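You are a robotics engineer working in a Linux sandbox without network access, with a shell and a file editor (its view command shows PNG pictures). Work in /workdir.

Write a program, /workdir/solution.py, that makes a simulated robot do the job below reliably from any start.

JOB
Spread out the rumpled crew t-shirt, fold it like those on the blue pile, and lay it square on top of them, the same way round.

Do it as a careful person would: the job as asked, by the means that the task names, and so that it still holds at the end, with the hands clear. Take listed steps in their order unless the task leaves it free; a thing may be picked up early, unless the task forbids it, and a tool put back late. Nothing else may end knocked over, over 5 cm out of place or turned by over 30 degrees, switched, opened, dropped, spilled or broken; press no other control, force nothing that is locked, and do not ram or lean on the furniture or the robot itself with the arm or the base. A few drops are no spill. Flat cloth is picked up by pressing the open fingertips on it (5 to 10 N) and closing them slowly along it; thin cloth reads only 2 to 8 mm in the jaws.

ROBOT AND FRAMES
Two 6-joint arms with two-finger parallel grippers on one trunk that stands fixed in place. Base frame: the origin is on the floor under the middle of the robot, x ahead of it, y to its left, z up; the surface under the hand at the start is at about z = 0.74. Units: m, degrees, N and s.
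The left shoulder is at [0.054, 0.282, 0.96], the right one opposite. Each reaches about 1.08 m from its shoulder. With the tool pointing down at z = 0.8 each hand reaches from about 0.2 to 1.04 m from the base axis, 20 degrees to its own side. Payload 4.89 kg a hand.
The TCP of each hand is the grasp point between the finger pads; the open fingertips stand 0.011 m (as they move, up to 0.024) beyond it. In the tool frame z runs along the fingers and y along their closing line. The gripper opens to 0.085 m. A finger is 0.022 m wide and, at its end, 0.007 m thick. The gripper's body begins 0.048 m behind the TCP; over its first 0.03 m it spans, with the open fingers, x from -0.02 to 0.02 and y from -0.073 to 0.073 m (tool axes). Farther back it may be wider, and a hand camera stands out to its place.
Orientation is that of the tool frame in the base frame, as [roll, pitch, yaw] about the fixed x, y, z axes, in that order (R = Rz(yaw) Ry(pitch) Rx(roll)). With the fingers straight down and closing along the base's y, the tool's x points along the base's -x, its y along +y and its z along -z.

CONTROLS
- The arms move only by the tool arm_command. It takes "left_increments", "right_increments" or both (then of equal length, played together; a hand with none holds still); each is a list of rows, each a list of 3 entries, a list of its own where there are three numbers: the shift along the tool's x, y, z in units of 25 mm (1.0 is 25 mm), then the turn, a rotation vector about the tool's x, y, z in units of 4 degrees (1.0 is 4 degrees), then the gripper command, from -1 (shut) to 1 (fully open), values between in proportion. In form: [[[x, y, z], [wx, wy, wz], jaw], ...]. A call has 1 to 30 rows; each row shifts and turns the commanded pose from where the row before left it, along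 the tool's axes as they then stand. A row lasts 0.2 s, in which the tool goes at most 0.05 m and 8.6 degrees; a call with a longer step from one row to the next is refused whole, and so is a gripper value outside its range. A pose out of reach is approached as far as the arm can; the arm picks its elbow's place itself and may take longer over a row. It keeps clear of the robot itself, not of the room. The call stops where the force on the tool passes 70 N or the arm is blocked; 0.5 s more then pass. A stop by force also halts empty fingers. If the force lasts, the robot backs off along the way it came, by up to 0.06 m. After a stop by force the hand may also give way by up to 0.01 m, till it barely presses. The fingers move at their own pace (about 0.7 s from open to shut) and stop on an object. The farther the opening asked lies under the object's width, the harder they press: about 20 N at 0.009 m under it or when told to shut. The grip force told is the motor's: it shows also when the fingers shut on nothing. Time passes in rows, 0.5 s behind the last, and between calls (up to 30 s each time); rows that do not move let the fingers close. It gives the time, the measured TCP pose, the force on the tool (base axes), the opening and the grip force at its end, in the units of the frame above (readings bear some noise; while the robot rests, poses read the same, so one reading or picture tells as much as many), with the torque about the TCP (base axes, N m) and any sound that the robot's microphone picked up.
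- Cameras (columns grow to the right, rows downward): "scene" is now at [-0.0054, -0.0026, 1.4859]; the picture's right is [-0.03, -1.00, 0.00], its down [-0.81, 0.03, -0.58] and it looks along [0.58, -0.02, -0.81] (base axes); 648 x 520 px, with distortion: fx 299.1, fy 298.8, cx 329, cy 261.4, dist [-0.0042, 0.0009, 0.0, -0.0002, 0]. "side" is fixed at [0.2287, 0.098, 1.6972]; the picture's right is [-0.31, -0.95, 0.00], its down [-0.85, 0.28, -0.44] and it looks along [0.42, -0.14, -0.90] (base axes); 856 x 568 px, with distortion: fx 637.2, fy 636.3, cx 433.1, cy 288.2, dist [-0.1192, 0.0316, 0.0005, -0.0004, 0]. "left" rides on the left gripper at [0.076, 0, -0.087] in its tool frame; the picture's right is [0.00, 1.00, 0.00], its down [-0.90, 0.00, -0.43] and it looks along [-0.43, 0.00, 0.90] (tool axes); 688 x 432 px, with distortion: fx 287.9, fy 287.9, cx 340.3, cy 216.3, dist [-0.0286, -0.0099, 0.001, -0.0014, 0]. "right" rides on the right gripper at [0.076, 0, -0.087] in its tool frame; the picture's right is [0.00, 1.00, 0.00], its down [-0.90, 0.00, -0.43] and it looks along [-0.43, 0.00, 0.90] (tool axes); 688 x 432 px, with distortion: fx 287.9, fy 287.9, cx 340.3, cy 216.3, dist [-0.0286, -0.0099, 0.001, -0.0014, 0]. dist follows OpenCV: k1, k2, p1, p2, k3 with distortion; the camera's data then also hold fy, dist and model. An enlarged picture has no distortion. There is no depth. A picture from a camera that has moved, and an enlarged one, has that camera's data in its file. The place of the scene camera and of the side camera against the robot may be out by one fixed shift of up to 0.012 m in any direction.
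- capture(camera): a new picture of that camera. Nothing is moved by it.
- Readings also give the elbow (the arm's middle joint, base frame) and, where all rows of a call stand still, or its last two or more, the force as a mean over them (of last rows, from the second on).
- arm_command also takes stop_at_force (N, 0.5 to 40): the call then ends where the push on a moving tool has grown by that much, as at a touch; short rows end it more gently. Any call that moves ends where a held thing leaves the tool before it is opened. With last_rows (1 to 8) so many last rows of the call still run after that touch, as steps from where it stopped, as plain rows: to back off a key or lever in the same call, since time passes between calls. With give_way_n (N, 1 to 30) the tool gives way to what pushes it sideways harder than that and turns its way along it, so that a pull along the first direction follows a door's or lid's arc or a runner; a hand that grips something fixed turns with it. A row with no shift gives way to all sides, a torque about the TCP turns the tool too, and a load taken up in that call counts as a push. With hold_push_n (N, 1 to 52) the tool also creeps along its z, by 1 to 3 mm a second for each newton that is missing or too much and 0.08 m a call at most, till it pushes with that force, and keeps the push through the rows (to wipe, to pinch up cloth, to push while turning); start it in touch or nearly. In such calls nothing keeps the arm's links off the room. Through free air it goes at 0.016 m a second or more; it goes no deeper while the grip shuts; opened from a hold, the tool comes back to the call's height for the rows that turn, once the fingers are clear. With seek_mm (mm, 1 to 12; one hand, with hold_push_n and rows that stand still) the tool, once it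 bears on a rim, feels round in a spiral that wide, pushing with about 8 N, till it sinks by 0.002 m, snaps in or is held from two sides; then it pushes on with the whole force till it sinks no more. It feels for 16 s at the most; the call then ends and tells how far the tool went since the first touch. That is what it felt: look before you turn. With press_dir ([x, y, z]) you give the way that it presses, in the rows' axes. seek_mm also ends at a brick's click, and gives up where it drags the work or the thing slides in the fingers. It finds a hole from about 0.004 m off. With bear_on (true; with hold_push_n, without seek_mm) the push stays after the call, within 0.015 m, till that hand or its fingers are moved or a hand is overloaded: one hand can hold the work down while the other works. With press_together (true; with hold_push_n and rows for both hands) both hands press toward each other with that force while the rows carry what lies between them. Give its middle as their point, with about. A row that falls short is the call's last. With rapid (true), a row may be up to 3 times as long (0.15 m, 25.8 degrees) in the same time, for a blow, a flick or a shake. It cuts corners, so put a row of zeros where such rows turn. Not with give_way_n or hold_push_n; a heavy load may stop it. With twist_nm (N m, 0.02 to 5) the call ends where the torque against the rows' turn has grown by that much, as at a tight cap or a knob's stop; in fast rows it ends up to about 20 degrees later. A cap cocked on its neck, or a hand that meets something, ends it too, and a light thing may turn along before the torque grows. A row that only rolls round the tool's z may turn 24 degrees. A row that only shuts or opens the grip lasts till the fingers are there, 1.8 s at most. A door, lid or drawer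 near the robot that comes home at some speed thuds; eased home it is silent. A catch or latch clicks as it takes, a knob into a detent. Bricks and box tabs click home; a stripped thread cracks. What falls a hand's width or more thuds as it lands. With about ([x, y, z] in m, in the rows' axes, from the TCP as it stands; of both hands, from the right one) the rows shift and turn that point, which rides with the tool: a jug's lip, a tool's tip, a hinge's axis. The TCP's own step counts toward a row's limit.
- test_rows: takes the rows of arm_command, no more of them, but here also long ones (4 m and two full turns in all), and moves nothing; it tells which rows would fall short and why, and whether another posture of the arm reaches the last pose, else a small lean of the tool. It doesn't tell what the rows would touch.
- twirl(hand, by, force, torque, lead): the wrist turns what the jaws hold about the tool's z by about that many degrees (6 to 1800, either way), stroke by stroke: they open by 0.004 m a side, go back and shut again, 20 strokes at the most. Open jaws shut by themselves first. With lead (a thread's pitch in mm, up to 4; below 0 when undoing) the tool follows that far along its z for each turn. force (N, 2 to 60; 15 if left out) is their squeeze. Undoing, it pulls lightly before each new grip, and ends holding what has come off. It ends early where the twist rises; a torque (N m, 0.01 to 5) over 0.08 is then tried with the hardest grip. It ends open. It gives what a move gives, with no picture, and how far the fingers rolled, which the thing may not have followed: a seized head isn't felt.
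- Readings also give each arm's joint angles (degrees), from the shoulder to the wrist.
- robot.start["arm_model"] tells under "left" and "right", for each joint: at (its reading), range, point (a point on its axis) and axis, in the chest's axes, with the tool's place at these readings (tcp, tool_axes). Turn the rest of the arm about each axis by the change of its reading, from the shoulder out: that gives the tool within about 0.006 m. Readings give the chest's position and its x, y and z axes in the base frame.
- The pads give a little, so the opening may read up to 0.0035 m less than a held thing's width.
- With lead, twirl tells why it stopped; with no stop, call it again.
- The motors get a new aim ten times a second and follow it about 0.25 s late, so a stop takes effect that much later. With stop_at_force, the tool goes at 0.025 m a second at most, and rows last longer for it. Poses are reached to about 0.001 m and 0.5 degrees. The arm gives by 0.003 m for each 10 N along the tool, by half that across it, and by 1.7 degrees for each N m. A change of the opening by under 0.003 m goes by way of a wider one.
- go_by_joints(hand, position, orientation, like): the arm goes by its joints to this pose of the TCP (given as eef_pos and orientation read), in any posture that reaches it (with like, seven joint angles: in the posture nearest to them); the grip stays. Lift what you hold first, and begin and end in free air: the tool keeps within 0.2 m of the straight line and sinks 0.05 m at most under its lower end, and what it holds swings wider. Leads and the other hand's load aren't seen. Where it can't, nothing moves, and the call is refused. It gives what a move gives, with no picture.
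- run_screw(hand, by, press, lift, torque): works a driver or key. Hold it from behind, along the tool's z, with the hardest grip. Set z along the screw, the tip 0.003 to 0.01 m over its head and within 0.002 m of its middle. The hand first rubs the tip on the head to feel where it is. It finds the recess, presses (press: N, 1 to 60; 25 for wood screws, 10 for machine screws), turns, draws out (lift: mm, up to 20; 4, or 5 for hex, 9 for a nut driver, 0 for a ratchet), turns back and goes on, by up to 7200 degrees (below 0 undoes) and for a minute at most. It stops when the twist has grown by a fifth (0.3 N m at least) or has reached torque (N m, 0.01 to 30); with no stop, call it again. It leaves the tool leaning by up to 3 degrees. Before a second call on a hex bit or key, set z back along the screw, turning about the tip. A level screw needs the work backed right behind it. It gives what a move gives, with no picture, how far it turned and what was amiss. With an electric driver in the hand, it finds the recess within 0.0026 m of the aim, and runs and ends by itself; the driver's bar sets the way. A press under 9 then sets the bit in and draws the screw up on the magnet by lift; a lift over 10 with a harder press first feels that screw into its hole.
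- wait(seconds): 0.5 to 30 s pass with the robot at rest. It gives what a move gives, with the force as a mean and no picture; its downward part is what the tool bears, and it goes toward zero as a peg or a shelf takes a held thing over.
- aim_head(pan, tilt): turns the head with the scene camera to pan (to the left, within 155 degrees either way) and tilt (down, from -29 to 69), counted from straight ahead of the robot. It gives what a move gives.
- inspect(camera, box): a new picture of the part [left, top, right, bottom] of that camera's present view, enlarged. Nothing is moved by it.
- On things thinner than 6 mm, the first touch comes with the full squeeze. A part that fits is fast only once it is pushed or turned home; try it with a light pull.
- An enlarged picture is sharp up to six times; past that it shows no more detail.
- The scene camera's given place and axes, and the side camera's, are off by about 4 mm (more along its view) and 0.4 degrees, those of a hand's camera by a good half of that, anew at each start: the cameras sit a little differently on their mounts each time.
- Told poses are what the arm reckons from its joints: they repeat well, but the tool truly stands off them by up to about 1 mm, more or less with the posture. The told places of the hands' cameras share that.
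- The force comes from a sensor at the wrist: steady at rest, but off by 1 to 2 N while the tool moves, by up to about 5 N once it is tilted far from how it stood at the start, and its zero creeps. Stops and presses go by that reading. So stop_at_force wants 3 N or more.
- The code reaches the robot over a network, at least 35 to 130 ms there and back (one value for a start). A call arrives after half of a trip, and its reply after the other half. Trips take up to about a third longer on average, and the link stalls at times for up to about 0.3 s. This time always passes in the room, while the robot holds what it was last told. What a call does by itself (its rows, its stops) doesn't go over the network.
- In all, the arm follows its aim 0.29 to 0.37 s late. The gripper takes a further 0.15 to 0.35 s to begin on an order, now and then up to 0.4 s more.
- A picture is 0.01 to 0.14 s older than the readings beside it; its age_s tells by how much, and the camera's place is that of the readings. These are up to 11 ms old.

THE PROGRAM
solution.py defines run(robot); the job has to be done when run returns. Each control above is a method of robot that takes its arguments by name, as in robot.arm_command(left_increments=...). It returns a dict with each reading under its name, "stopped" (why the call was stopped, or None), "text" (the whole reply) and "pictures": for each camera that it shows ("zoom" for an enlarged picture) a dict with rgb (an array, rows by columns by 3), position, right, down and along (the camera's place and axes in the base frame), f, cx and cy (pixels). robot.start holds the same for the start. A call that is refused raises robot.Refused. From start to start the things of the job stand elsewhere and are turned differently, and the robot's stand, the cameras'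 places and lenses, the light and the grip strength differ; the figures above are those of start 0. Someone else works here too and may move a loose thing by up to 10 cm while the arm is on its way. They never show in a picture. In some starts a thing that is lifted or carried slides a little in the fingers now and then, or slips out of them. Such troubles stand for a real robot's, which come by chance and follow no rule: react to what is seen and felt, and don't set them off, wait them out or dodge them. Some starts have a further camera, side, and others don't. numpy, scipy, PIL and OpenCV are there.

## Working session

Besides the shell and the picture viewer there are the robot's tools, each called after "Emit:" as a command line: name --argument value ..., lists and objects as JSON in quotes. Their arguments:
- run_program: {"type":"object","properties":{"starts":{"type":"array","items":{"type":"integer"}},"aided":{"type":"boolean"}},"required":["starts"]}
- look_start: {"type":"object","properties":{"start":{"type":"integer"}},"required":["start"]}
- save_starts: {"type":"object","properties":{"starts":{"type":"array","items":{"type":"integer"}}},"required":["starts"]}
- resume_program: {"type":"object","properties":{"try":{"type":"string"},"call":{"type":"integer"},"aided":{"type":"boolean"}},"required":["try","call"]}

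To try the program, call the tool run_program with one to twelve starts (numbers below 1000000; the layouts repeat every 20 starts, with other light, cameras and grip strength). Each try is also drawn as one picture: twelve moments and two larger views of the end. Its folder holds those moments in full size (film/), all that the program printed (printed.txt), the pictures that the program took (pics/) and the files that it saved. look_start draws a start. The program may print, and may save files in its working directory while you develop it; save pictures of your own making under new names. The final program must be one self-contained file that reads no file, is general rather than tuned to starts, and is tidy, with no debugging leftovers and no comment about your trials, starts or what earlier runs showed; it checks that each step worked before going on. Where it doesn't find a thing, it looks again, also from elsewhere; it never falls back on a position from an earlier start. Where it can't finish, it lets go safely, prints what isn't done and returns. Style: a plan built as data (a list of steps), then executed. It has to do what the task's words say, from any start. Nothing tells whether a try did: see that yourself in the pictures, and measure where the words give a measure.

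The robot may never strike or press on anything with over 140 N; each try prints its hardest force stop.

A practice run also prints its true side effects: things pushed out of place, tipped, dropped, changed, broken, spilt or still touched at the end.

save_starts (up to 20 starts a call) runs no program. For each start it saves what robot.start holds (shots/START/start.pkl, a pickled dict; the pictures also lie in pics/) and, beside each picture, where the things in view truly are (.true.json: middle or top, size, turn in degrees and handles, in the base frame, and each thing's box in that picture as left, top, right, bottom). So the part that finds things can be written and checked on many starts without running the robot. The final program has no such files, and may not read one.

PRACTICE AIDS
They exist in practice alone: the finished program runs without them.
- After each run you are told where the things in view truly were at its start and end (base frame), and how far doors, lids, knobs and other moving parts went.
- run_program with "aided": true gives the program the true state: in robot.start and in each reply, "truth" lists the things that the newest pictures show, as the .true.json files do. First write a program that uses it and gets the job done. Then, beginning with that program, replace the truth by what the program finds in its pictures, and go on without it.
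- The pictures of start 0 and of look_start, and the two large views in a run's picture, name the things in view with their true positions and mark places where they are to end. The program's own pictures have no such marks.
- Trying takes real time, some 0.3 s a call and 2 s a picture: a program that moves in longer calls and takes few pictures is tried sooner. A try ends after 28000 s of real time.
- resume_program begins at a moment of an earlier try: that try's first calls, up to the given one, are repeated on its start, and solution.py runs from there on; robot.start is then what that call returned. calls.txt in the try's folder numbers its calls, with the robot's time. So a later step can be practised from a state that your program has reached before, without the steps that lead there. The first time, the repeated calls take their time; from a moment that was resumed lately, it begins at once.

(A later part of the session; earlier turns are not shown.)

View /workdir/v/m0.png

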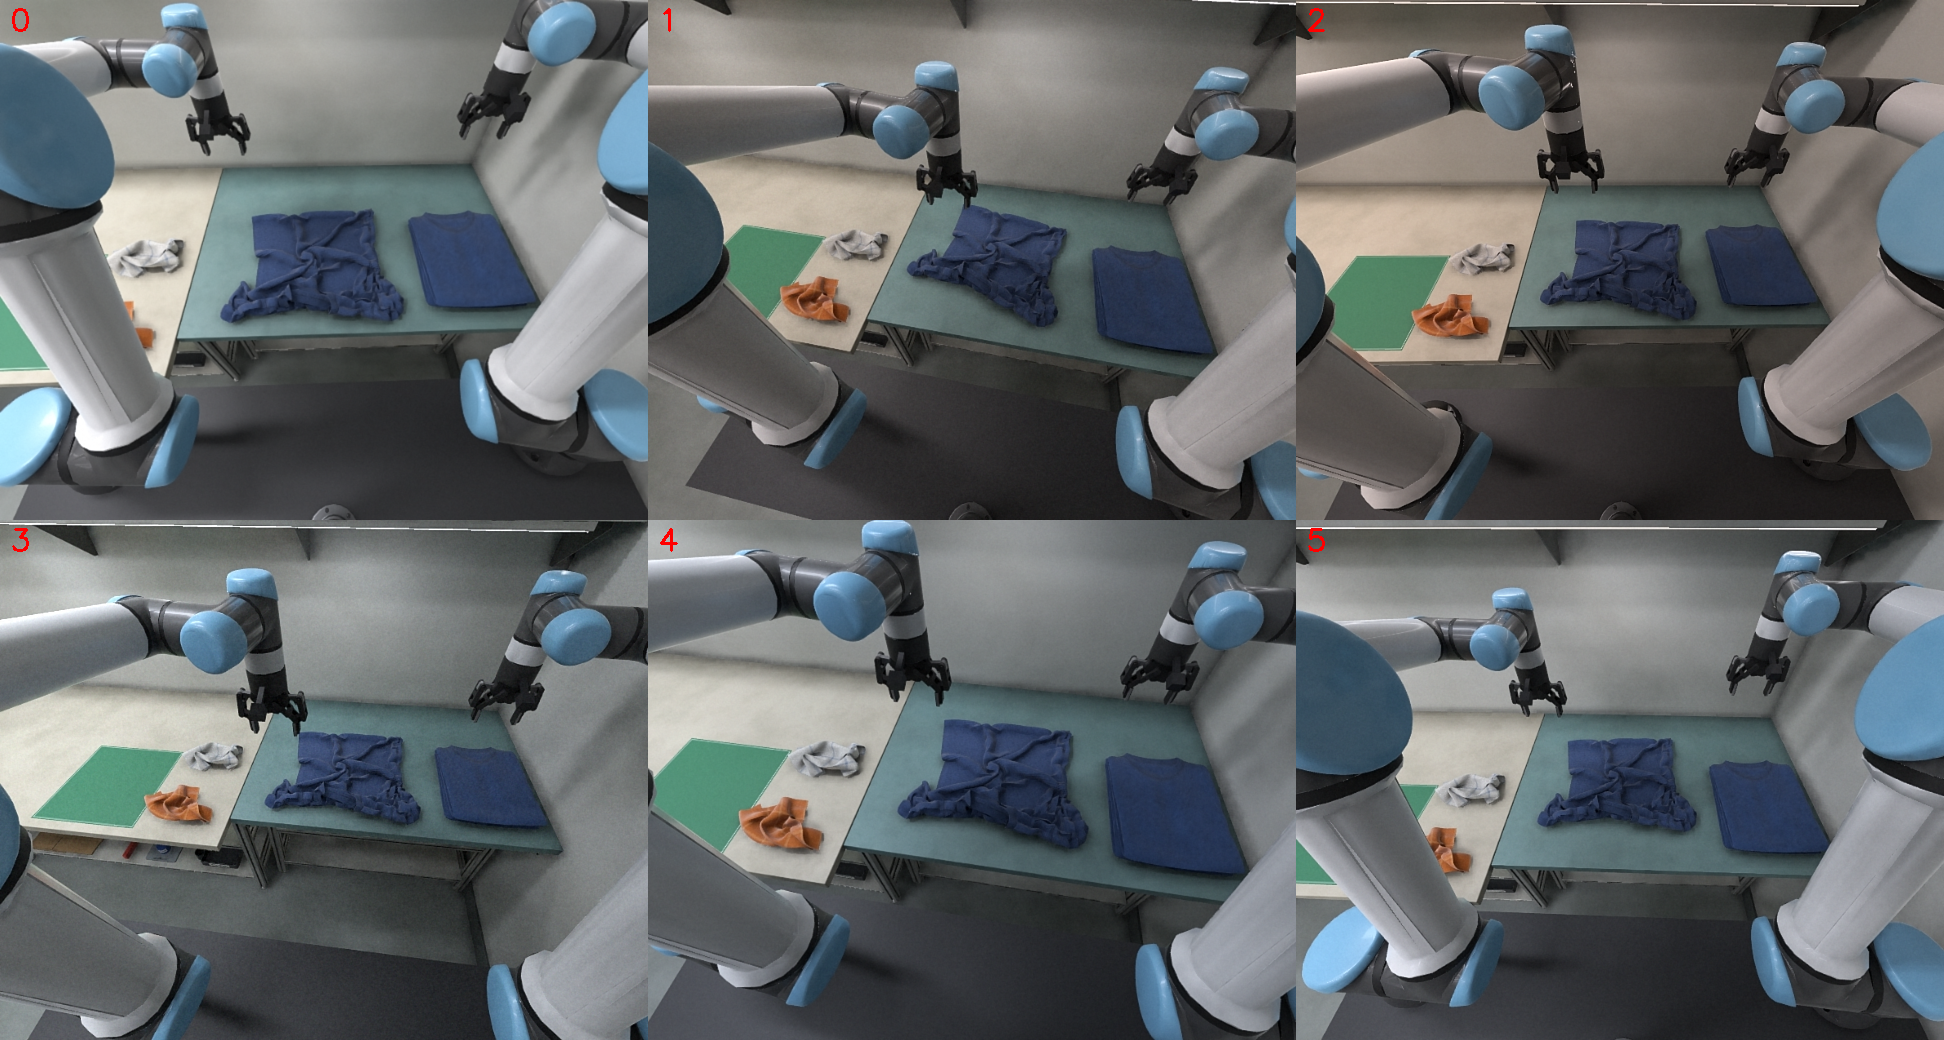

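View /workdir/v/m6.png

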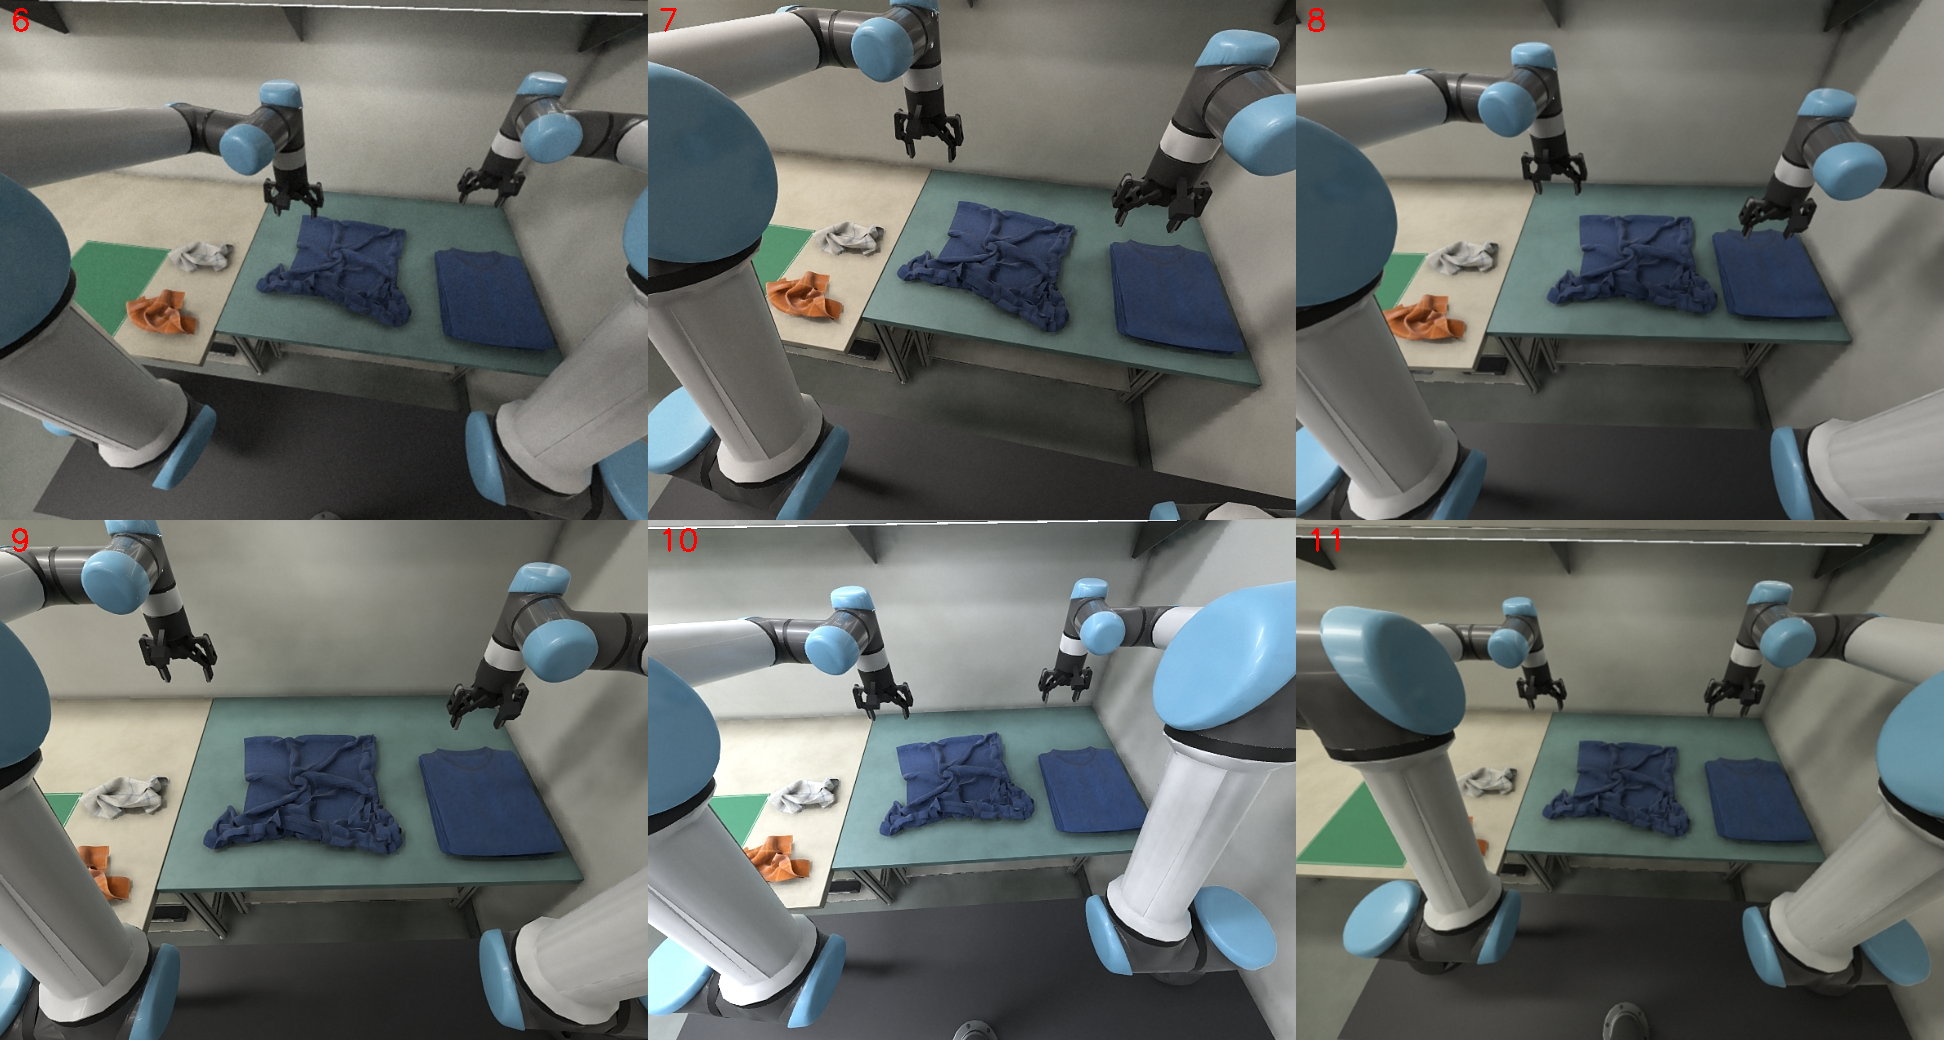

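View /workdir/v/m12.png

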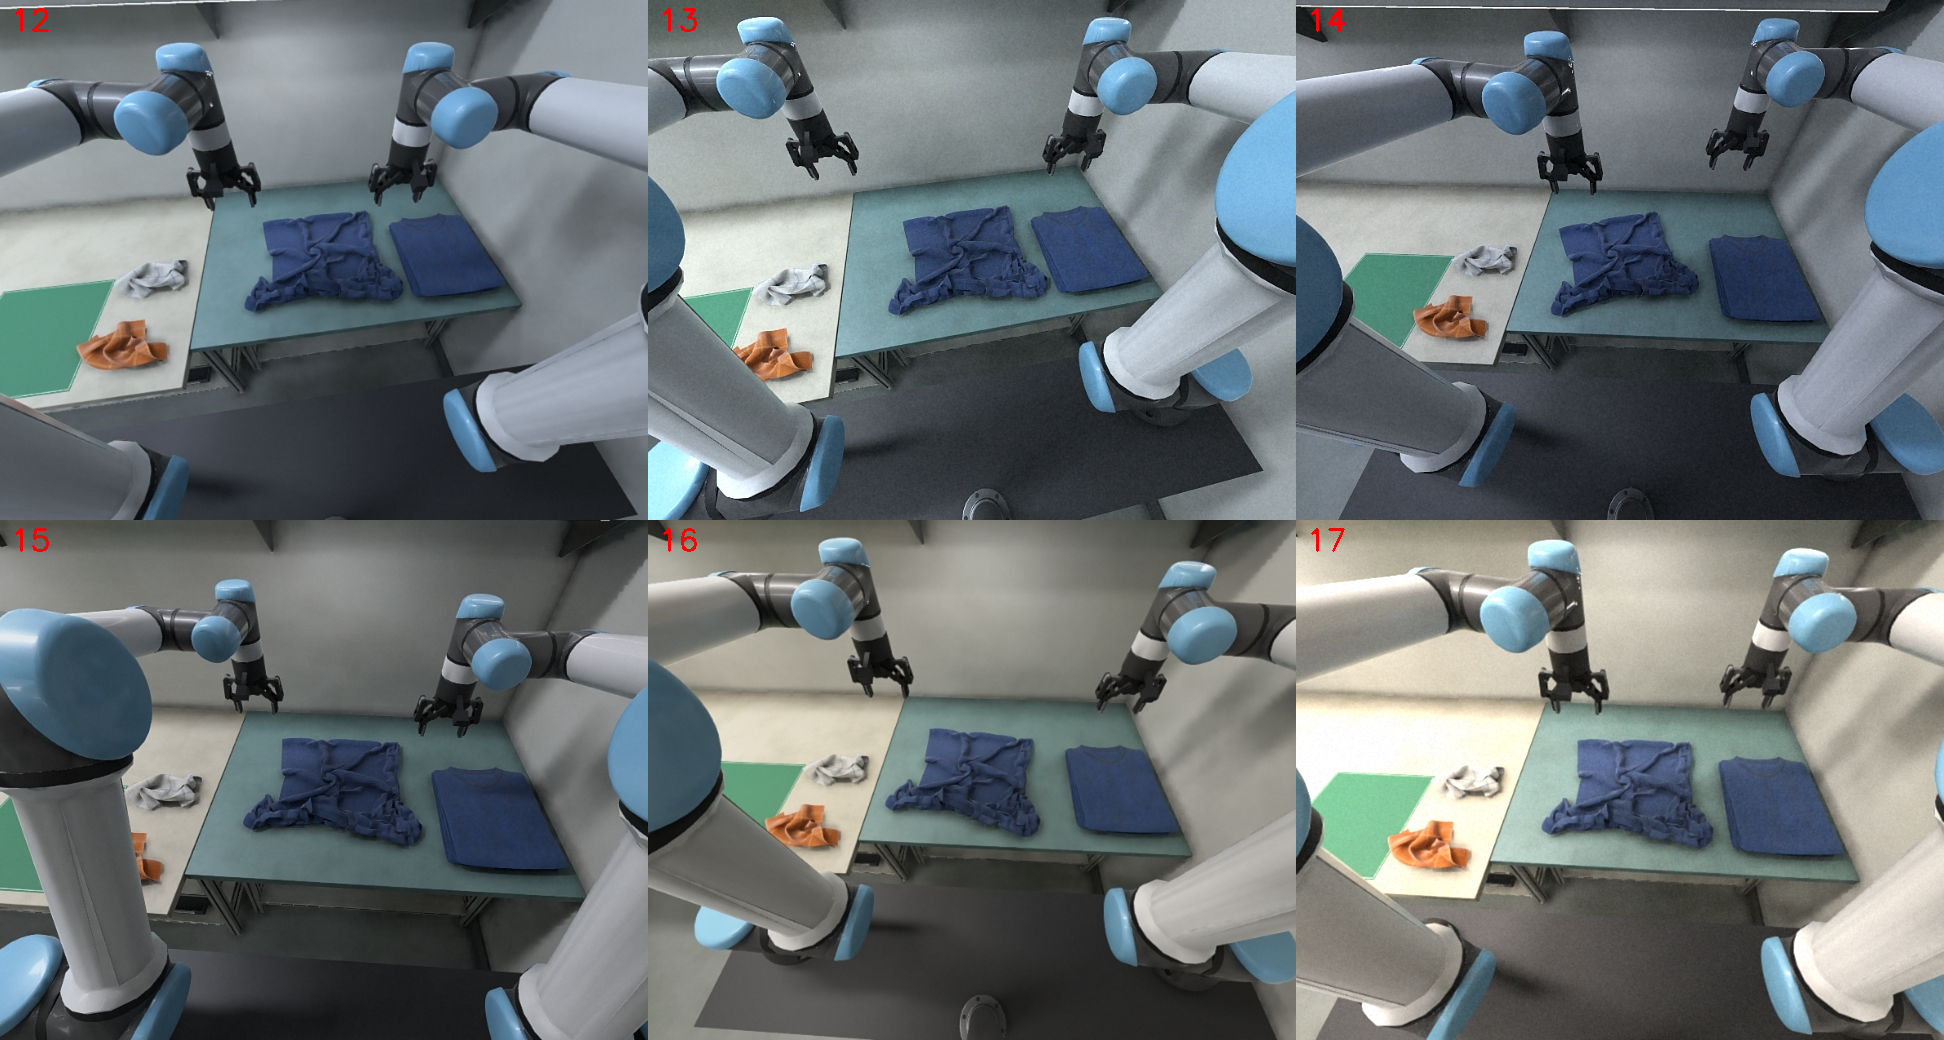

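```bash
cd /workdir; python3 - <<'E'
import json
for i in range(20):
    t=json.load(open(f'shots/{i}/pics/000_scene.true.json'))
    print('---',i)
    for th in t['things']:
        th.pop('box');th.pop('corners',None)
        if 'wiping' in th['name']: th.pop('own_corners')
        print('  ',*[f'{v}' if k=='name' else f'{k}={v}' for k,v in th.items()])
E
```

```text
--- 0
   blue t-shirt centre=[0.482, 0.02, 0.754] top_z=0.819 own_corners=[[0.736, -0.156, 0.746], [0.694, 0.237, 0.741], [0.343, 0.274, 0.746], [0.363, -0.187, 0.745]] lies_open=0.44 neck=[0.363, 0.033, 0.776]
   folded blue t-shirt centre=[0.532, -0.419, 0.769] size=[0.286, 0.372, 0.02] yaw=-89.0 tilt=0 foot_top_z=[0.76, 0.779]
   folded blue t-shirt centre=[0.549, -0.414, 0.749] size=[0.286, 0.372, 0.02] yaw=-91.0 tilt=0 foot_top_z=[0.736, 0.762]
   white wiping cloth centre=[0.554, 0.527, 0.758] top_z=0.795 lies_open=0.3
--- 1
   blue t-shirt centre=[0.559, 0.045, 0.754] top_z=0.818 own_corners=[[0.768, -0.182, 0.746], [0.813, 0.21, 0.741], [0.477, 0.322, 0.746], [0.396, -0.132, 0.745]] lies_open=0.44 neck=[0.445, 0.083, 0.776]
   folded blue t-shirt centre=[0.532, -0.419, 0.769] size=[0.286, 0.372, 0.02] yaw=-89.0 tilt=0 foot_top_z=[0.76, 0.779]
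   folded blue t-shirt centre=[0.549, -0.414, 0.749] size=[0.286, 0.372, 0.02] yaw=-91.0 tilt=0 foot_top_z=[0.736, 0.762]
   white wiping cloth centre=[0.554, 0.527, 0.758] top_z=0.795 lies_open=0.3
--- 2
   blue t-shirt centre=[0.54, -0.017, 0.754] top_z=0.819 own_corners=[[0.773, -0.219, 0.746], [0.774, 0.175, 0.741], [0.428, 0.25, 0.747], [0.398, -0.211, 0.744]] lies_open=0.44 neck=[0.423, 0.009, 0.776]
   folded blue t-shirt centre=[0.582, -0.469, 0.769] size=[0.286, 0.372, 0.02] yaw=-89.0 tilt=0 foot_top_z=[0.76, 0.779]
   folded blue t-shirt centre=[0.599, -0.464, 0.749] size=[0.286, 0.372, 0.02] yaw=-91.0 tilt=0 foot_top_z=[0.736, 0.762]
--- 3
   blue t-shirt centre=[0.692, 0.03, 0.754] top_z=0.819 own_corners=[[0.943, -0.148, 0.746], [0.906, 0.244, 0.741], [0.555, 0.285, 0.746], [0.57, -0.176, 0.745]] lies_open=0.44 neck=[0.573, 0.044, 0.776]
   folded blue t-shirt centre=[0.732, -0.419, 0.769] size=[0.286, 0.372, 0.02] yaw=-89.0 tilt=0 foot_top_z=[0.76, 0.779]
   folded blue t-shirt centre=[0.749, -0.414, 0.749] size=[0.286, 0.372, 0.02] yaw=-91.0 tilt=0 foot_top_z=[0.736, 0.762]
--- 4
   blue t-shirt centre=[0.535, 0.015, 0.754] top_z=0.819 own_corners=[[0.784, -0.167, 0.746], [0.753, 0.227, 0.741], [0.402, 0.272, 0.746], [0.41, -0.19, 0.745]] lies_open=0.44 neck=[0.416, 0.031, 0.776]
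   folded blue t-shirt centre=[0.532, -0.419, 0.769] size=[0.286, 0.372, 0.02] yaw=-89.0 tilt=0 foot_top_z=[0.76, 0.779]
   folded blue t-shirt centre=[0.549, -0.414, 0.749] size=[0.286, 0.372, 0.02] yaw=-91.0 tilt=0 foot_top_z=[0.736, 0.762]
   white wiping cloth centre=[0.554, 0.527, 0.758] top_z=0.795 lies_open=0.3
--- 5
   blue t-shirt centre=[0.573, 0.028, 0.754] top_z=0.819 own_corners=[[0.831, -0.143, 0.746], [0.781, 0.248, 0.741], [0.429, 0.278, 0.746], [0.457, -0.183, 0.744]] lies_open=0.44 neck=[0.454, 0.038, 0.776]
   folded blue t-shirt centre=[0.532, -0.419, 0.769] size=[0.286, 0.372, 0.02] yaw=-89.0 tilt=0 foot_top_z=[0.76, 0.779]
   folded blue t-shirt centre=[0.549, -0.414, 0.749] size=[0.286, 0.372, 0.02] yaw=-91.0 tilt=0 foot_top_z=[0.736, 0.762]
   white wiping cloth centre=[0.554, 0.527, 0.758] top_z=0.795 lies_open=0.3
--- 6
   blue t-shirt centre=[0.556, 0.035, 0.754] top_z=0.819 own_corners=[[0.787, -0.171, 0.746], [0.793, 0.224, 0.741], [0.448, 0.303, 0.746], [0.411, -0.157, 0.745]] lies_open=0.44 neck=[0.439, 0.062, 0.776]
   folded blue t-shirt centre=[0.532, -0.419, 0.769] size=[0.286, 0.372, 0.02] yaw=-89.0 tilt=0 foot_top_z=[0.76, 0.779]
   folded blue t-shirt centre=[0.549, -0.414, 0.749] size=[0.286, 0.372, 0.02] yaw=-91.0 tilt=0 foot_top_z=[0.736, 0.762]
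   white wiping cloth centre=[0.554, 0.527, 0.758] top_z=0.795 lies_open=0.3
--- 7
   blue t-shirt centre=[0.631, 0.059, 0.754] top_z=0.818 own_corners=[[0.848, -0.161, 0.746], [0.88, 0.232, 0.741], [0.54, 0.334, 0.746], [0.474, -0.123, 0.745]] lies_open=0.44 neck=[0.517, 0.094, 0.776]
   folded blue t-shirt centre=[0.632, -0.419, 0.769] size=[0.286, 0.372, 0.02] yaw=-89.0 tilt=0 foot_top_z=[0.76, 0.779]
   folded blue t-shirt centre=[0.649, -0.414, 0.749] size=[0.286, 0.372, 0.02] yaw=-91.0 tilt=0 foot_top_z=[0.736, 0.762]
   white wiping cloth centre=[0.654, 0.527, 0.758] top_z=0.795 lies_open=0.3
--- 8
   blue t-shirt centre=[0.629, -0.023, 0.754] top_z=0.818 own_corners=[[0.879, -0.206, 0.746], [0.846, 0.188, 0.741], [0.496, 0.234, 0.746], [0.504, -0.227, 0.745]] lies_open=0.44 neck=[0.511, -0.008, 0.776]
   folded blue t-shirt centre=[0.632, -0.419, 0.769] size=[0.286, 0.372, 0.02] yaw=-89.0 tilt=0 foot_top_z=[0.76, 0.779]
   folded blue t-shirt centre=[0.649, -0.414, 0.749] size=[0.286, 0.372, 0.02] yaw=-91.0 tilt=0 foot_top_z=[0.736, 0.762]
   white wiping cloth centre=[0.654, 0.527, 0.758] top_z=0.795 lies_open=0.3
--- 9
   blue t-shirt centre=[0.532, 0.036, 0.754] top_z=0.819 own_corners=[[0.779, -0.148, 0.746], [0.751, 0.246, 0.741], [0.4, 0.294, 0.746], [0.406, -0.167, 0.745]] lies_open=0.44 neck=[0.413, 0.053, 0.776]
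   folded blue t-shirt centre=[0.532, -0.419, 0.769] size=[0.286, 0.372, 0.02] yaw=-89.0 tilt=0 foot_top_z=[0.76, 0.779]
   folded blue t-shirt centre=[0.549, -0.414, 0.749] size=[0.286, 0.372, 0.02] yaw=-91.0 tilt=0 foot_top_z=[0.736, 0.762]
   white wiping cloth centre=[0.554, 0.527, 0.758] top_z=0.795 lies_open=0.3
--- 10
   blue t-shirt centre=[0.555, 0.019, 0.754] top_z=0.819 own_corners=[[0.825, -0.131, 0.746], [0.744, 0.256, 0.741], [0.39, 0.257, 0.746], [0.456, -0.2, 0.745]] lies_open=0.44 neck=[0.435, 0.02, 0.776]
   folded blue t-shirt centre=[0.532, -0.419, 0.769] size=[0.286, 0.372, 0.02] yaw=-89.0 tilt=0 foot_top_z=[0.76, 0.779]
   folded blue t-shirt centre=[0.549, -0.414, 0.749] size=[0.286, 0.372, 0.02] yaw=-91.0 tilt=0 foot_top_z=[0.736, 0.762]
   white wiping cloth centre=[0.554, 0.527, 0.758] top_z=0.795 lies_open=0.3
--- 11
   blue t-shirt centre=[0.533, 0.03, 0.754] top_z=0.819 own_corners=[[0.77, -0.168, 0.746], [0.764, 0.226, 0.741], [0.418, 0.295, 0.746], [0.396, -0.166, 0.745]] lies_open=0.44 neck=[0.416, 0.053, 0.776]
   folded blue t-shirt centre=[0.532, -0.419, 0.769] size=[0.286, 0.372, 0.02] yaw=-89.0 tilt=0 foot_top_z=[0.76, 0.779]
   folded blue t-shirt centre=[0.549, -0.414, 0.749] size=[0.286, 0.372, 0.02] yaw=-91.0 tilt=0 foot_top_z=[0.736, 0.762]
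   white wiping cloth centre=[0.554, 0.527, 0.758] top_z=0.795 lies_open=0.3
--- 12
   blue t-shirt centre=[0.579, -0.073, 0.754] top_z=0.818 own_corners=[[0.829, -0.256, 0.746], [0.796, 0.138, 0.741], [0.447, 0.183, 0.746], [0.454, -0.277, 0.745]] lies_open=0.44 neck=[0.461, -0.058, 0.776]
   folded blue t-shirt centre=[0.582, -0.469, 0.769] size=[0.286, 0.372, 0.02] yaw=-89.0 tilt=0 foot_top_z=[0.76, 0.779]
   folded blue t-shirt centre=[0.599, -0.464, 0.749] size=[0.286, 0.372, 0.02] yaw=-91.0 tilt=0 foot_top_z=[0.736, 0.762]
--- 13
   blue t-shirt centre=[0.529, -0.073, 0.754] top_z=0.818 own_corners=[[0.779, -0.256, 0.746], [0.746, 0.138, 0.741], [0.396, 0.184, 0.746], [0.404, -0.277, 0.745]] lies_open=0.44 neck=[0.411, -0.058, 0.776]
   folded blue t-shirt centre=[0.532, -0.469, 0.769] size=[0.286, 0.372, 0.02] yaw=-89.0 tilt=0 foot_top_z=[0.76, 0.779]
   folded blue t-shirt centre=[0.549, -0.464, 0.749] size=[0.286, 0.372, 0.02] yaw=-91.0 tilt=0 foot_top_z=[0.736, 0.762]
   white wiping cloth centre=[0.554, 0.477, 0.758] top_z=0.795 lies_open=0.3
--- 14
   blue t-shirt centre=[0.55, 0.037, 0.754] top_z=0.819 own_corners=[[0.838, -0.071, 0.746], [0.702, 0.299, 0.741], [0.353, 0.249, 0.746], [0.484, -0.194, 0.745]] lies_open=0.44 neck=[0.431, 0.021, 0.776]
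   folded blue t-shirt centre=[0.532, -0.419, 0.769] size=[0.286, 0.372, 0.02] yaw=-89.0 tilt=0 foot_top_z=[0.76, 0.779]
   folded blue t-shirt centre=[0.549, -0.414, 0.749] size=[0.286, 0.372, 0.02] yaw=-91.0 tilt=0 foot_top_z=[0.736, 0.762]
--- 15
   blue t-shirt centre=[0.627, 0.008, 0.754] top_z=0.819 own_corners=[[0.874, -0.176, 0.746], [0.846, 0.217, 0.741], [0.495, 0.266, 0.747], [0.5, -0.196, 0.745]] lies_open=0.44 neck=[0.508, 0.025, 0.776]
   folded blue t-shirt centre=[0.582, -0.419, 0.769] size=[0.286, 0.372, 0.02] yaw=-89.0 tilt=0 foot_top_z=[0.76, 0.779]
   folded blue t-shirt centre=[0.599, -0.414, 0.749] size=[0.286, 0.372, 0.02] yaw=-91.0 tilt=0 foot_top_z=[0.736, 0.762]
   white wiping cloth centre=[0.604, 0.527, 0.758] top_z=0.795 lies_open=0.3
--- 16
   blue t-shirt centre=[0.513, 0.057, 0.754] top_z=0.819 own_corners=[[0.739, -0.153, 0.746], [0.754, 0.241, 0.741], [0.411, 0.327, 0.746], [0.364, -0.132, 0.745]] lies_open=0.44 neck=[0.397, 0.086, 0.776]
   folded blue t-shirt centre=[0.532, -0.419, 0.769] size=[0.286, 0.372, 0.02] yaw=-89.0 tilt=0 foot_top_z=[0.76, 0.779]
   folded blue t-shirt centre=[0.549, -0.414, 0.749] size=[0.286, 0.372, 0.02] yaw=-91.0 tilt=0 foot_top_z=[0.736, 0.762]
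   white wiping cloth centre=[0.554, 0.527, 0.758] top_z=0.795 lies_open=0.3
--- 17
   blue t-shirt centre=[0.524, 0.002, 0.754] top_z=0.819 own_corners=[[0.774, -0.179, 0.746], [0.741, 0.214, 0.741], [0.391, 0.259, 0.746], [0.4, -0.202, 0.745]] lies_open=0.44 neck=[0.405, 0.018, 0.776]
   folded blue t-shirt centre=[0.532, -0.419, 0.769] size=[0.286, 0.372, 0.02] yaw=-89.0 tilt=0 foot_top_z=[0.76, 0.779]
   folded blue t-shirt centre=[0.549, -0.414, 0.749] size=[0.286, 0.372, 0.02] yaw=-91.0 tilt=0 foot_top_z=[0.736, 0.762]
--- 18
   blue t-shirt centre=[0.553, -0.003, 0.754] top_z=0.819 own_corners=[[0.815, -0.167, 0.746], [0.756, 0.223, 0.741], [0.403, 0.244, 0.746], [0.443, -0.216, 0.745]] lies_open=0.44 neck=[0.434, 0.005, 0.776]
   folded blue t-shirt centre=[0.532, -0.469, 0.769] size=[0.286, 0.372, 0.02] yaw=-89.0 tilt=0 foot_top_z=[0.76, 0.779]
   folded blue t-shirt centre=[0.549, -0.464, 0.749] size=[0.286, 0.372, 0.02] yaw=-91.0 tilt=0 foot_top_z=[0.736, 0.762]
   white wiping cloth centre=[0.554, 0.477, 0.758] top_z=0.795 lies_open=0.3
--- 19
   blue t-shirt centre=[0.555, 0.013, 0.754] top_z=0.819 own_corners=[[0.803, -0.174, 0.745], [0.773, 0.223, 0.741], [0.423, 0.27, 0.746], [0.429, -0.192, 0.745]] lies_open=0.44 neck=[0.436, 0.029, 0.776]
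   folded blue t-shirt centre=[0.532, -0.419, 0.769] size=[0.286, 0.372, 0.02] yaw=-89.0 tilt=0 foot_top_z=[0.76, 0.779]
   folded blue t-shirt centre=[0.549, -0.414, 0.749] size=[0.286, 0.372, 0.02] yaw=-91.0 tilt=0 foot_top_z=[0.736, 0.762]
   white wiping cloth centre=[0.554, 0.527, 0.758] top_z=0.795 lies_open=0.3
```

```bash
cd /workdir; cat > dev/geo.py <<'E'
import numpy as np, cv2, json, pickle
def project(cam,P):
    P=np.asarray(P,float)
    d=P-np.asarray(cam['position'])
    z=d@np.asarray(cam['along']); x=d@np.asarray(cam['right'])/z; y=d@np.asarray(cam['down'])/z
    k=cam.get('dist')
    if k is not None:
        k1,k2,p1,p2,k3=k; r2=x*x+y*y; s=1+k1*r2+k2*r2*r2+k3*r2**3
        x,y=x*s+2*p1*x*y+p2*(r2+2*x*x), y*s+p1*(r2+2*y*y)+2*p2*x*y
    return np.stack([cam['f']*x+cam['cx'],cam.get('fy',cam['f'])*y+cam['cy']],-1)
def ray(cam,uv):
    K=np.array([[cam['f'],0,cam['cx']],[0,cam.get('fy',cam['f']),cam['cy']],[0,0,1.]])
    k=cam.get('dist'); k=np.zeros(5) if k is None else np.asarray(k,float)
    n=cv2.undistortPoints(np.asarray(uv,float).reshape(-1,1,2),K,k).reshape(-1,2)
    return n[:,:1]*np.asarray(cam['right'])+n[:,1:]*np.asarray(cam['down'])+np.asarray(cam['along'])
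def back(cam,uv,z):
    r=ray(cam,uv); p=np.asarray(cam['position'])
    return p+r*((z-p[2])/r[:,2:])
def top(cam,z=0.745,x0=0.15,x1=1.15,y0=-0.75,y1=0.65,res=0.001,grid=True):
    xs=np.arange(x1,x0,-res); ys=np.arange(y1,y0,-res)
    X,Y=np.meshgrid(xs,ys,indexing='ij')
    uv=project(cam,np.stack([X,Y,np.full_like(X,z)],-1)).astype(np.float32)
    im=cv2.remap(cam['rgb'],uv[...,0],uv[...,1],cv2.INTER_CUBIC)[:,:,::-1].copy()
    if grid:
        for x in np.arange(np.ceil(x0*10)/10,x1,0.1):
            r=int(round((x1-x)/res)); cv2.putText(im,f'{x:.1f}',(2,r),0,0.45,(0,255,255),1)
            for y in np.arange(np.ceil(y0*10)/10,y1,0.1):
                c=int(round((y1-y)/res)); cv2.drawMarker(im,(c,r),(0,255,255),cv2.MARKER_CROSS,5,1)
        for y in np.arange(np.ceil(y0*10)/10,y1,0.1):
            cv2.putText(im,f'{y:.1f}',(int((y1-y)/res)-12,12),0,0.45,(0,255,255),1)
    return im
def load(path):
    c=json.load(open(path[:-4]+'.json')); c['rgb']=cv2.imread(path)[:,:,::-1].copy(); return c
def start(i): return pickle.load(open(f'/workdir/shots/{i}/start.pkl','rb'))
E
cd dev; python3 - <<'E'
from geo import *
s=start(0)
cv2.imwrite('../v/a.png',cv2.convertScaleAbs(top(s['pictures']['side']),alpha=1.6))
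cv2.imwrite('../v/b.png',cv2.convertScaleAbs(top(s['pictures']['scene']),alpha=1.6))
E
```

```text
(no output)
```

View /workdir/v/a.png

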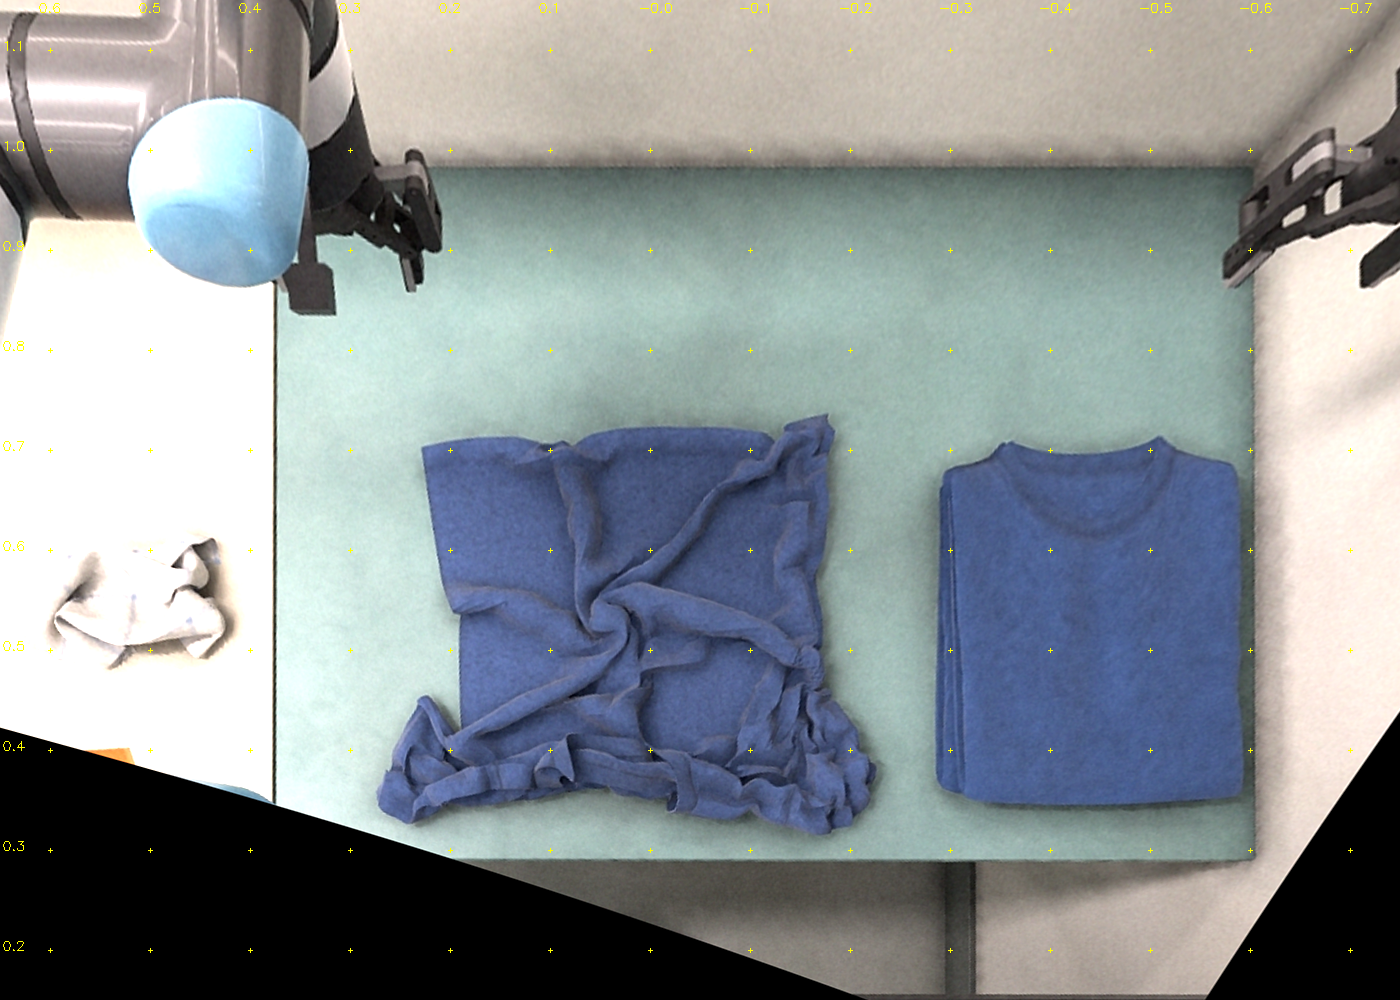

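View /workdir/v/b.png

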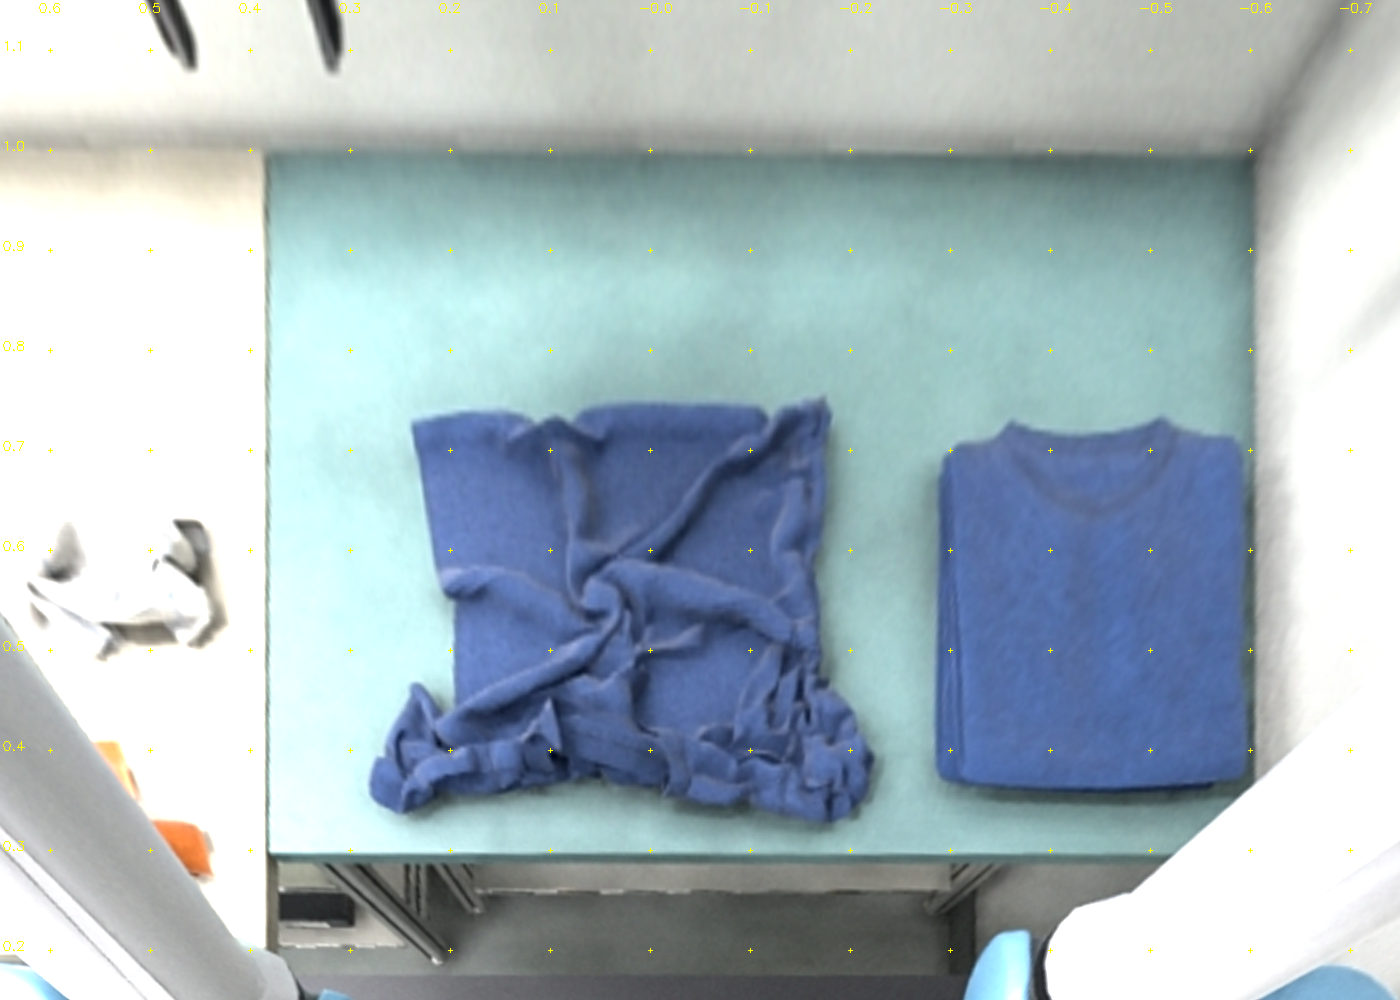

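```bash
cd /workdir; cat > dev/lib.py <<'E'
import time, pickle
import numpy as np, cv2
from scipy.spatial.transform import Rotation as Rot
np.set_printoptions(precision=3, suppress=True, linewidth=200)
DOWN = np.diag([-1.0, 1.0, -1.0])
H = ('left', 'right')
def rz(a): return Rot.from_euler('z', a, degrees=True).as_matrix()
def ry(a): return Rot.from_euler('y', a, degrees=True).as_matrix()
def rx(a): return Rot.from_euler('x', a, degrees=True).as_matrix()
def down(yaw=0): return rz(yaw) @ DOWN
def jaw_of(w): return float(np.clip(2*w/0.085-1, -1, 1))
class Bot:
    def __init__(s, robot):
        s.r = robot; s.st = robot.start; s.t0=time.time()
        s.jaw = {h: (-1.0 if s.st[h+'_finger_force']>3 or s.st[h+'_grip_width']<0.012 else jaw_of(s.st[h+'_grip_width'])) for h in H}
        s.log=[]
    def pos(s, h): return np.array(s.st[h+'_eef_pos'], float)
    def rot(s, h): return Rot.from_euler('xyz', s.st[h+'_orientation'], degrees=True).as_matrix()
    def show(s, tag=''):
        st=s.st
        print(f"[{st['clock']:.1f}|{time.time()-s.t0:.0f}s] {tag}", *[f"{h[0].upper()} p={s.pos(h)} F={np.array(st[h+'_contact_force'])} w={st[h+'_grip_width']*1000:.1f} g={st[h+'_finger_force']}" for h in H], st['stopped'] or '', flush=True)
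    def truth(s, rep=None):
        t=(rep or s.st).get('truth') or []
        if isinstance(t,dict): t=t['things']
        for th in t:
            if th['name']=='blue t-shirt': return th
    def rows(s, h, poses):
        p, R = s.pos(h), s.rot(h); out=[]
        for q, Q, j in poses:
            out.append([list(map(float,R.T@(q-p)/0.025)), list(map(float,Rot.from_matrix(R.T@Q).as_rotvec(degrees=True)/4)), float(j)])
            p, R = q, Q
        return out
    def play(s, tracks, tag='', **kw):
        n=len(next(iter(tracks.values())))
        for k in range(0,n,30):
            s.st=s.r.arm_command(**{h+'_increments': s.rows(h,t[k:k+30]) for h,t in tracks.items()}, **kw)
            for h,t in tracks.items(): s.jaw[h]=t[min(k+29,n-1)][2]
            s.show(tag)
            if s.st['stopped']: break
        return s.st
    def track(s, ways, step=0.04, turn=7.5):
        """ways: {hand: [(p,R,jaw,[n]),...]}"""
        cur={h:(s.pos(h),s.rot(h),s.jaw[h]) for h in ways}; tr={h:[] for h in ways}
        for i in range(len(next(iter(ways.values())))):
            n=1; goal={}
            for h in ways:
                w=list(ways[h][i])+[None]*3
                p,R,j=cur[h]
                q=p if w[0] is None else np.array(w[0],float); Q=R if w[1] is None else w[1]; k=j if w[2] is None else w[2]
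                rv=Rot.from_matrix(R.T@Q).as_rotvec()
                n=max(n,int(np.ceil(np.linalg.norm(q-p)/step)),int(np.ceil(np.degrees(np.linalg.norm(rv))/turn)),w[3] or 1)
                goal[h]=(q,Q,k,rv)
            for h in ways:
                p,R,j=cur[h]; q,Q,k,rv=goal[h]
                for a in np.arange(1,n+1)/n:
                    tr[h].append((p+a*(q-p),R@Rot.from_rotvec(a*rv).as_matrix(),j+a*(k-j)))
                cur[h]=(q,Q,k)
        return tr
    def go(s, tag='', step=0.04, left=None, right=None, **kw):
        ways={h:w for h,w in (('left',left),('right',right)) if w}
        return s.play(s.track(ways,step),tag,**kw)
    def snap(s, cam='scene', box=None):
        rep=s.r.inspect(camera=cam,box=box) if box else s.r.capture(camera=cam)
        t=s.truth(rep)
        if t: print('   truth',{k:v for k,v in t.items() if k not in('name','box')})
        return rep['pictures']['zoom' if box else cam]
E
cat > dev/mk.sh <<'E'
#!/bin/bash
cat /workdir/dev/lib.py /workdir/dev/$1 > /workdir/solution.py
E
chmod +x dev/mk.sh
cat > dev/e1.py <<'E'
def run(robot):
    b=Bot(robot); b.show('start')
    t=b.truth(); print(t)
    c=np.array(t['own_corners'])
    b.snap('scene',[200,180,420,350])
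    for pan,tilt in ((0,0),(-50,20),(60,30),(0,54)):
        r=robot.aim_head(pan=pan,tilt=tilt); print(list(r['pictures']), r['clock'], time.time()-b.t0)
        if not r['pictures']: b.snap()
    L=c[1]+[-0.02,-0.03,0]; R=c[0]+[-0.03,0.02,0]
    L[2]=R[2]=0.78
    b.go('above',left=[(L+[0,0,.08],down(0),jaw_of(0.05)),(L,)],right=[(R+[0,0,.08],down(0),jaw_of(0.05)),(R,)])
    print(b.st['text'], list(b.st['pictures']))
    b.go('press',left=[(None,None,None,8)],right=[(None,None,None,8)],hold_push_n=7)
    print(b.st['text'])
    b.go('close',left=[(None,None,-1,10),(None,None,-1,3)],right=[(None,None,-1,10),(None,None,-1,3)],hold_push_n=7)
    print(b.st['text'])
    b.go('lift',left=[(b.pos('left')+[0,0,.1],)],right=[(b.pos('right')+[0,0,.1],)],step=0.02)
    b.snap('left'); b.snap('right'); b.snap('side')
    b.go('up',left=[([0.5,0.25,1.3],)],right=[([0.5,-0.21,1.3],)])
    b.snap('scene'); b.snap('side')
E
dev/mk.sh e1.py
```

```text
(no output)
```

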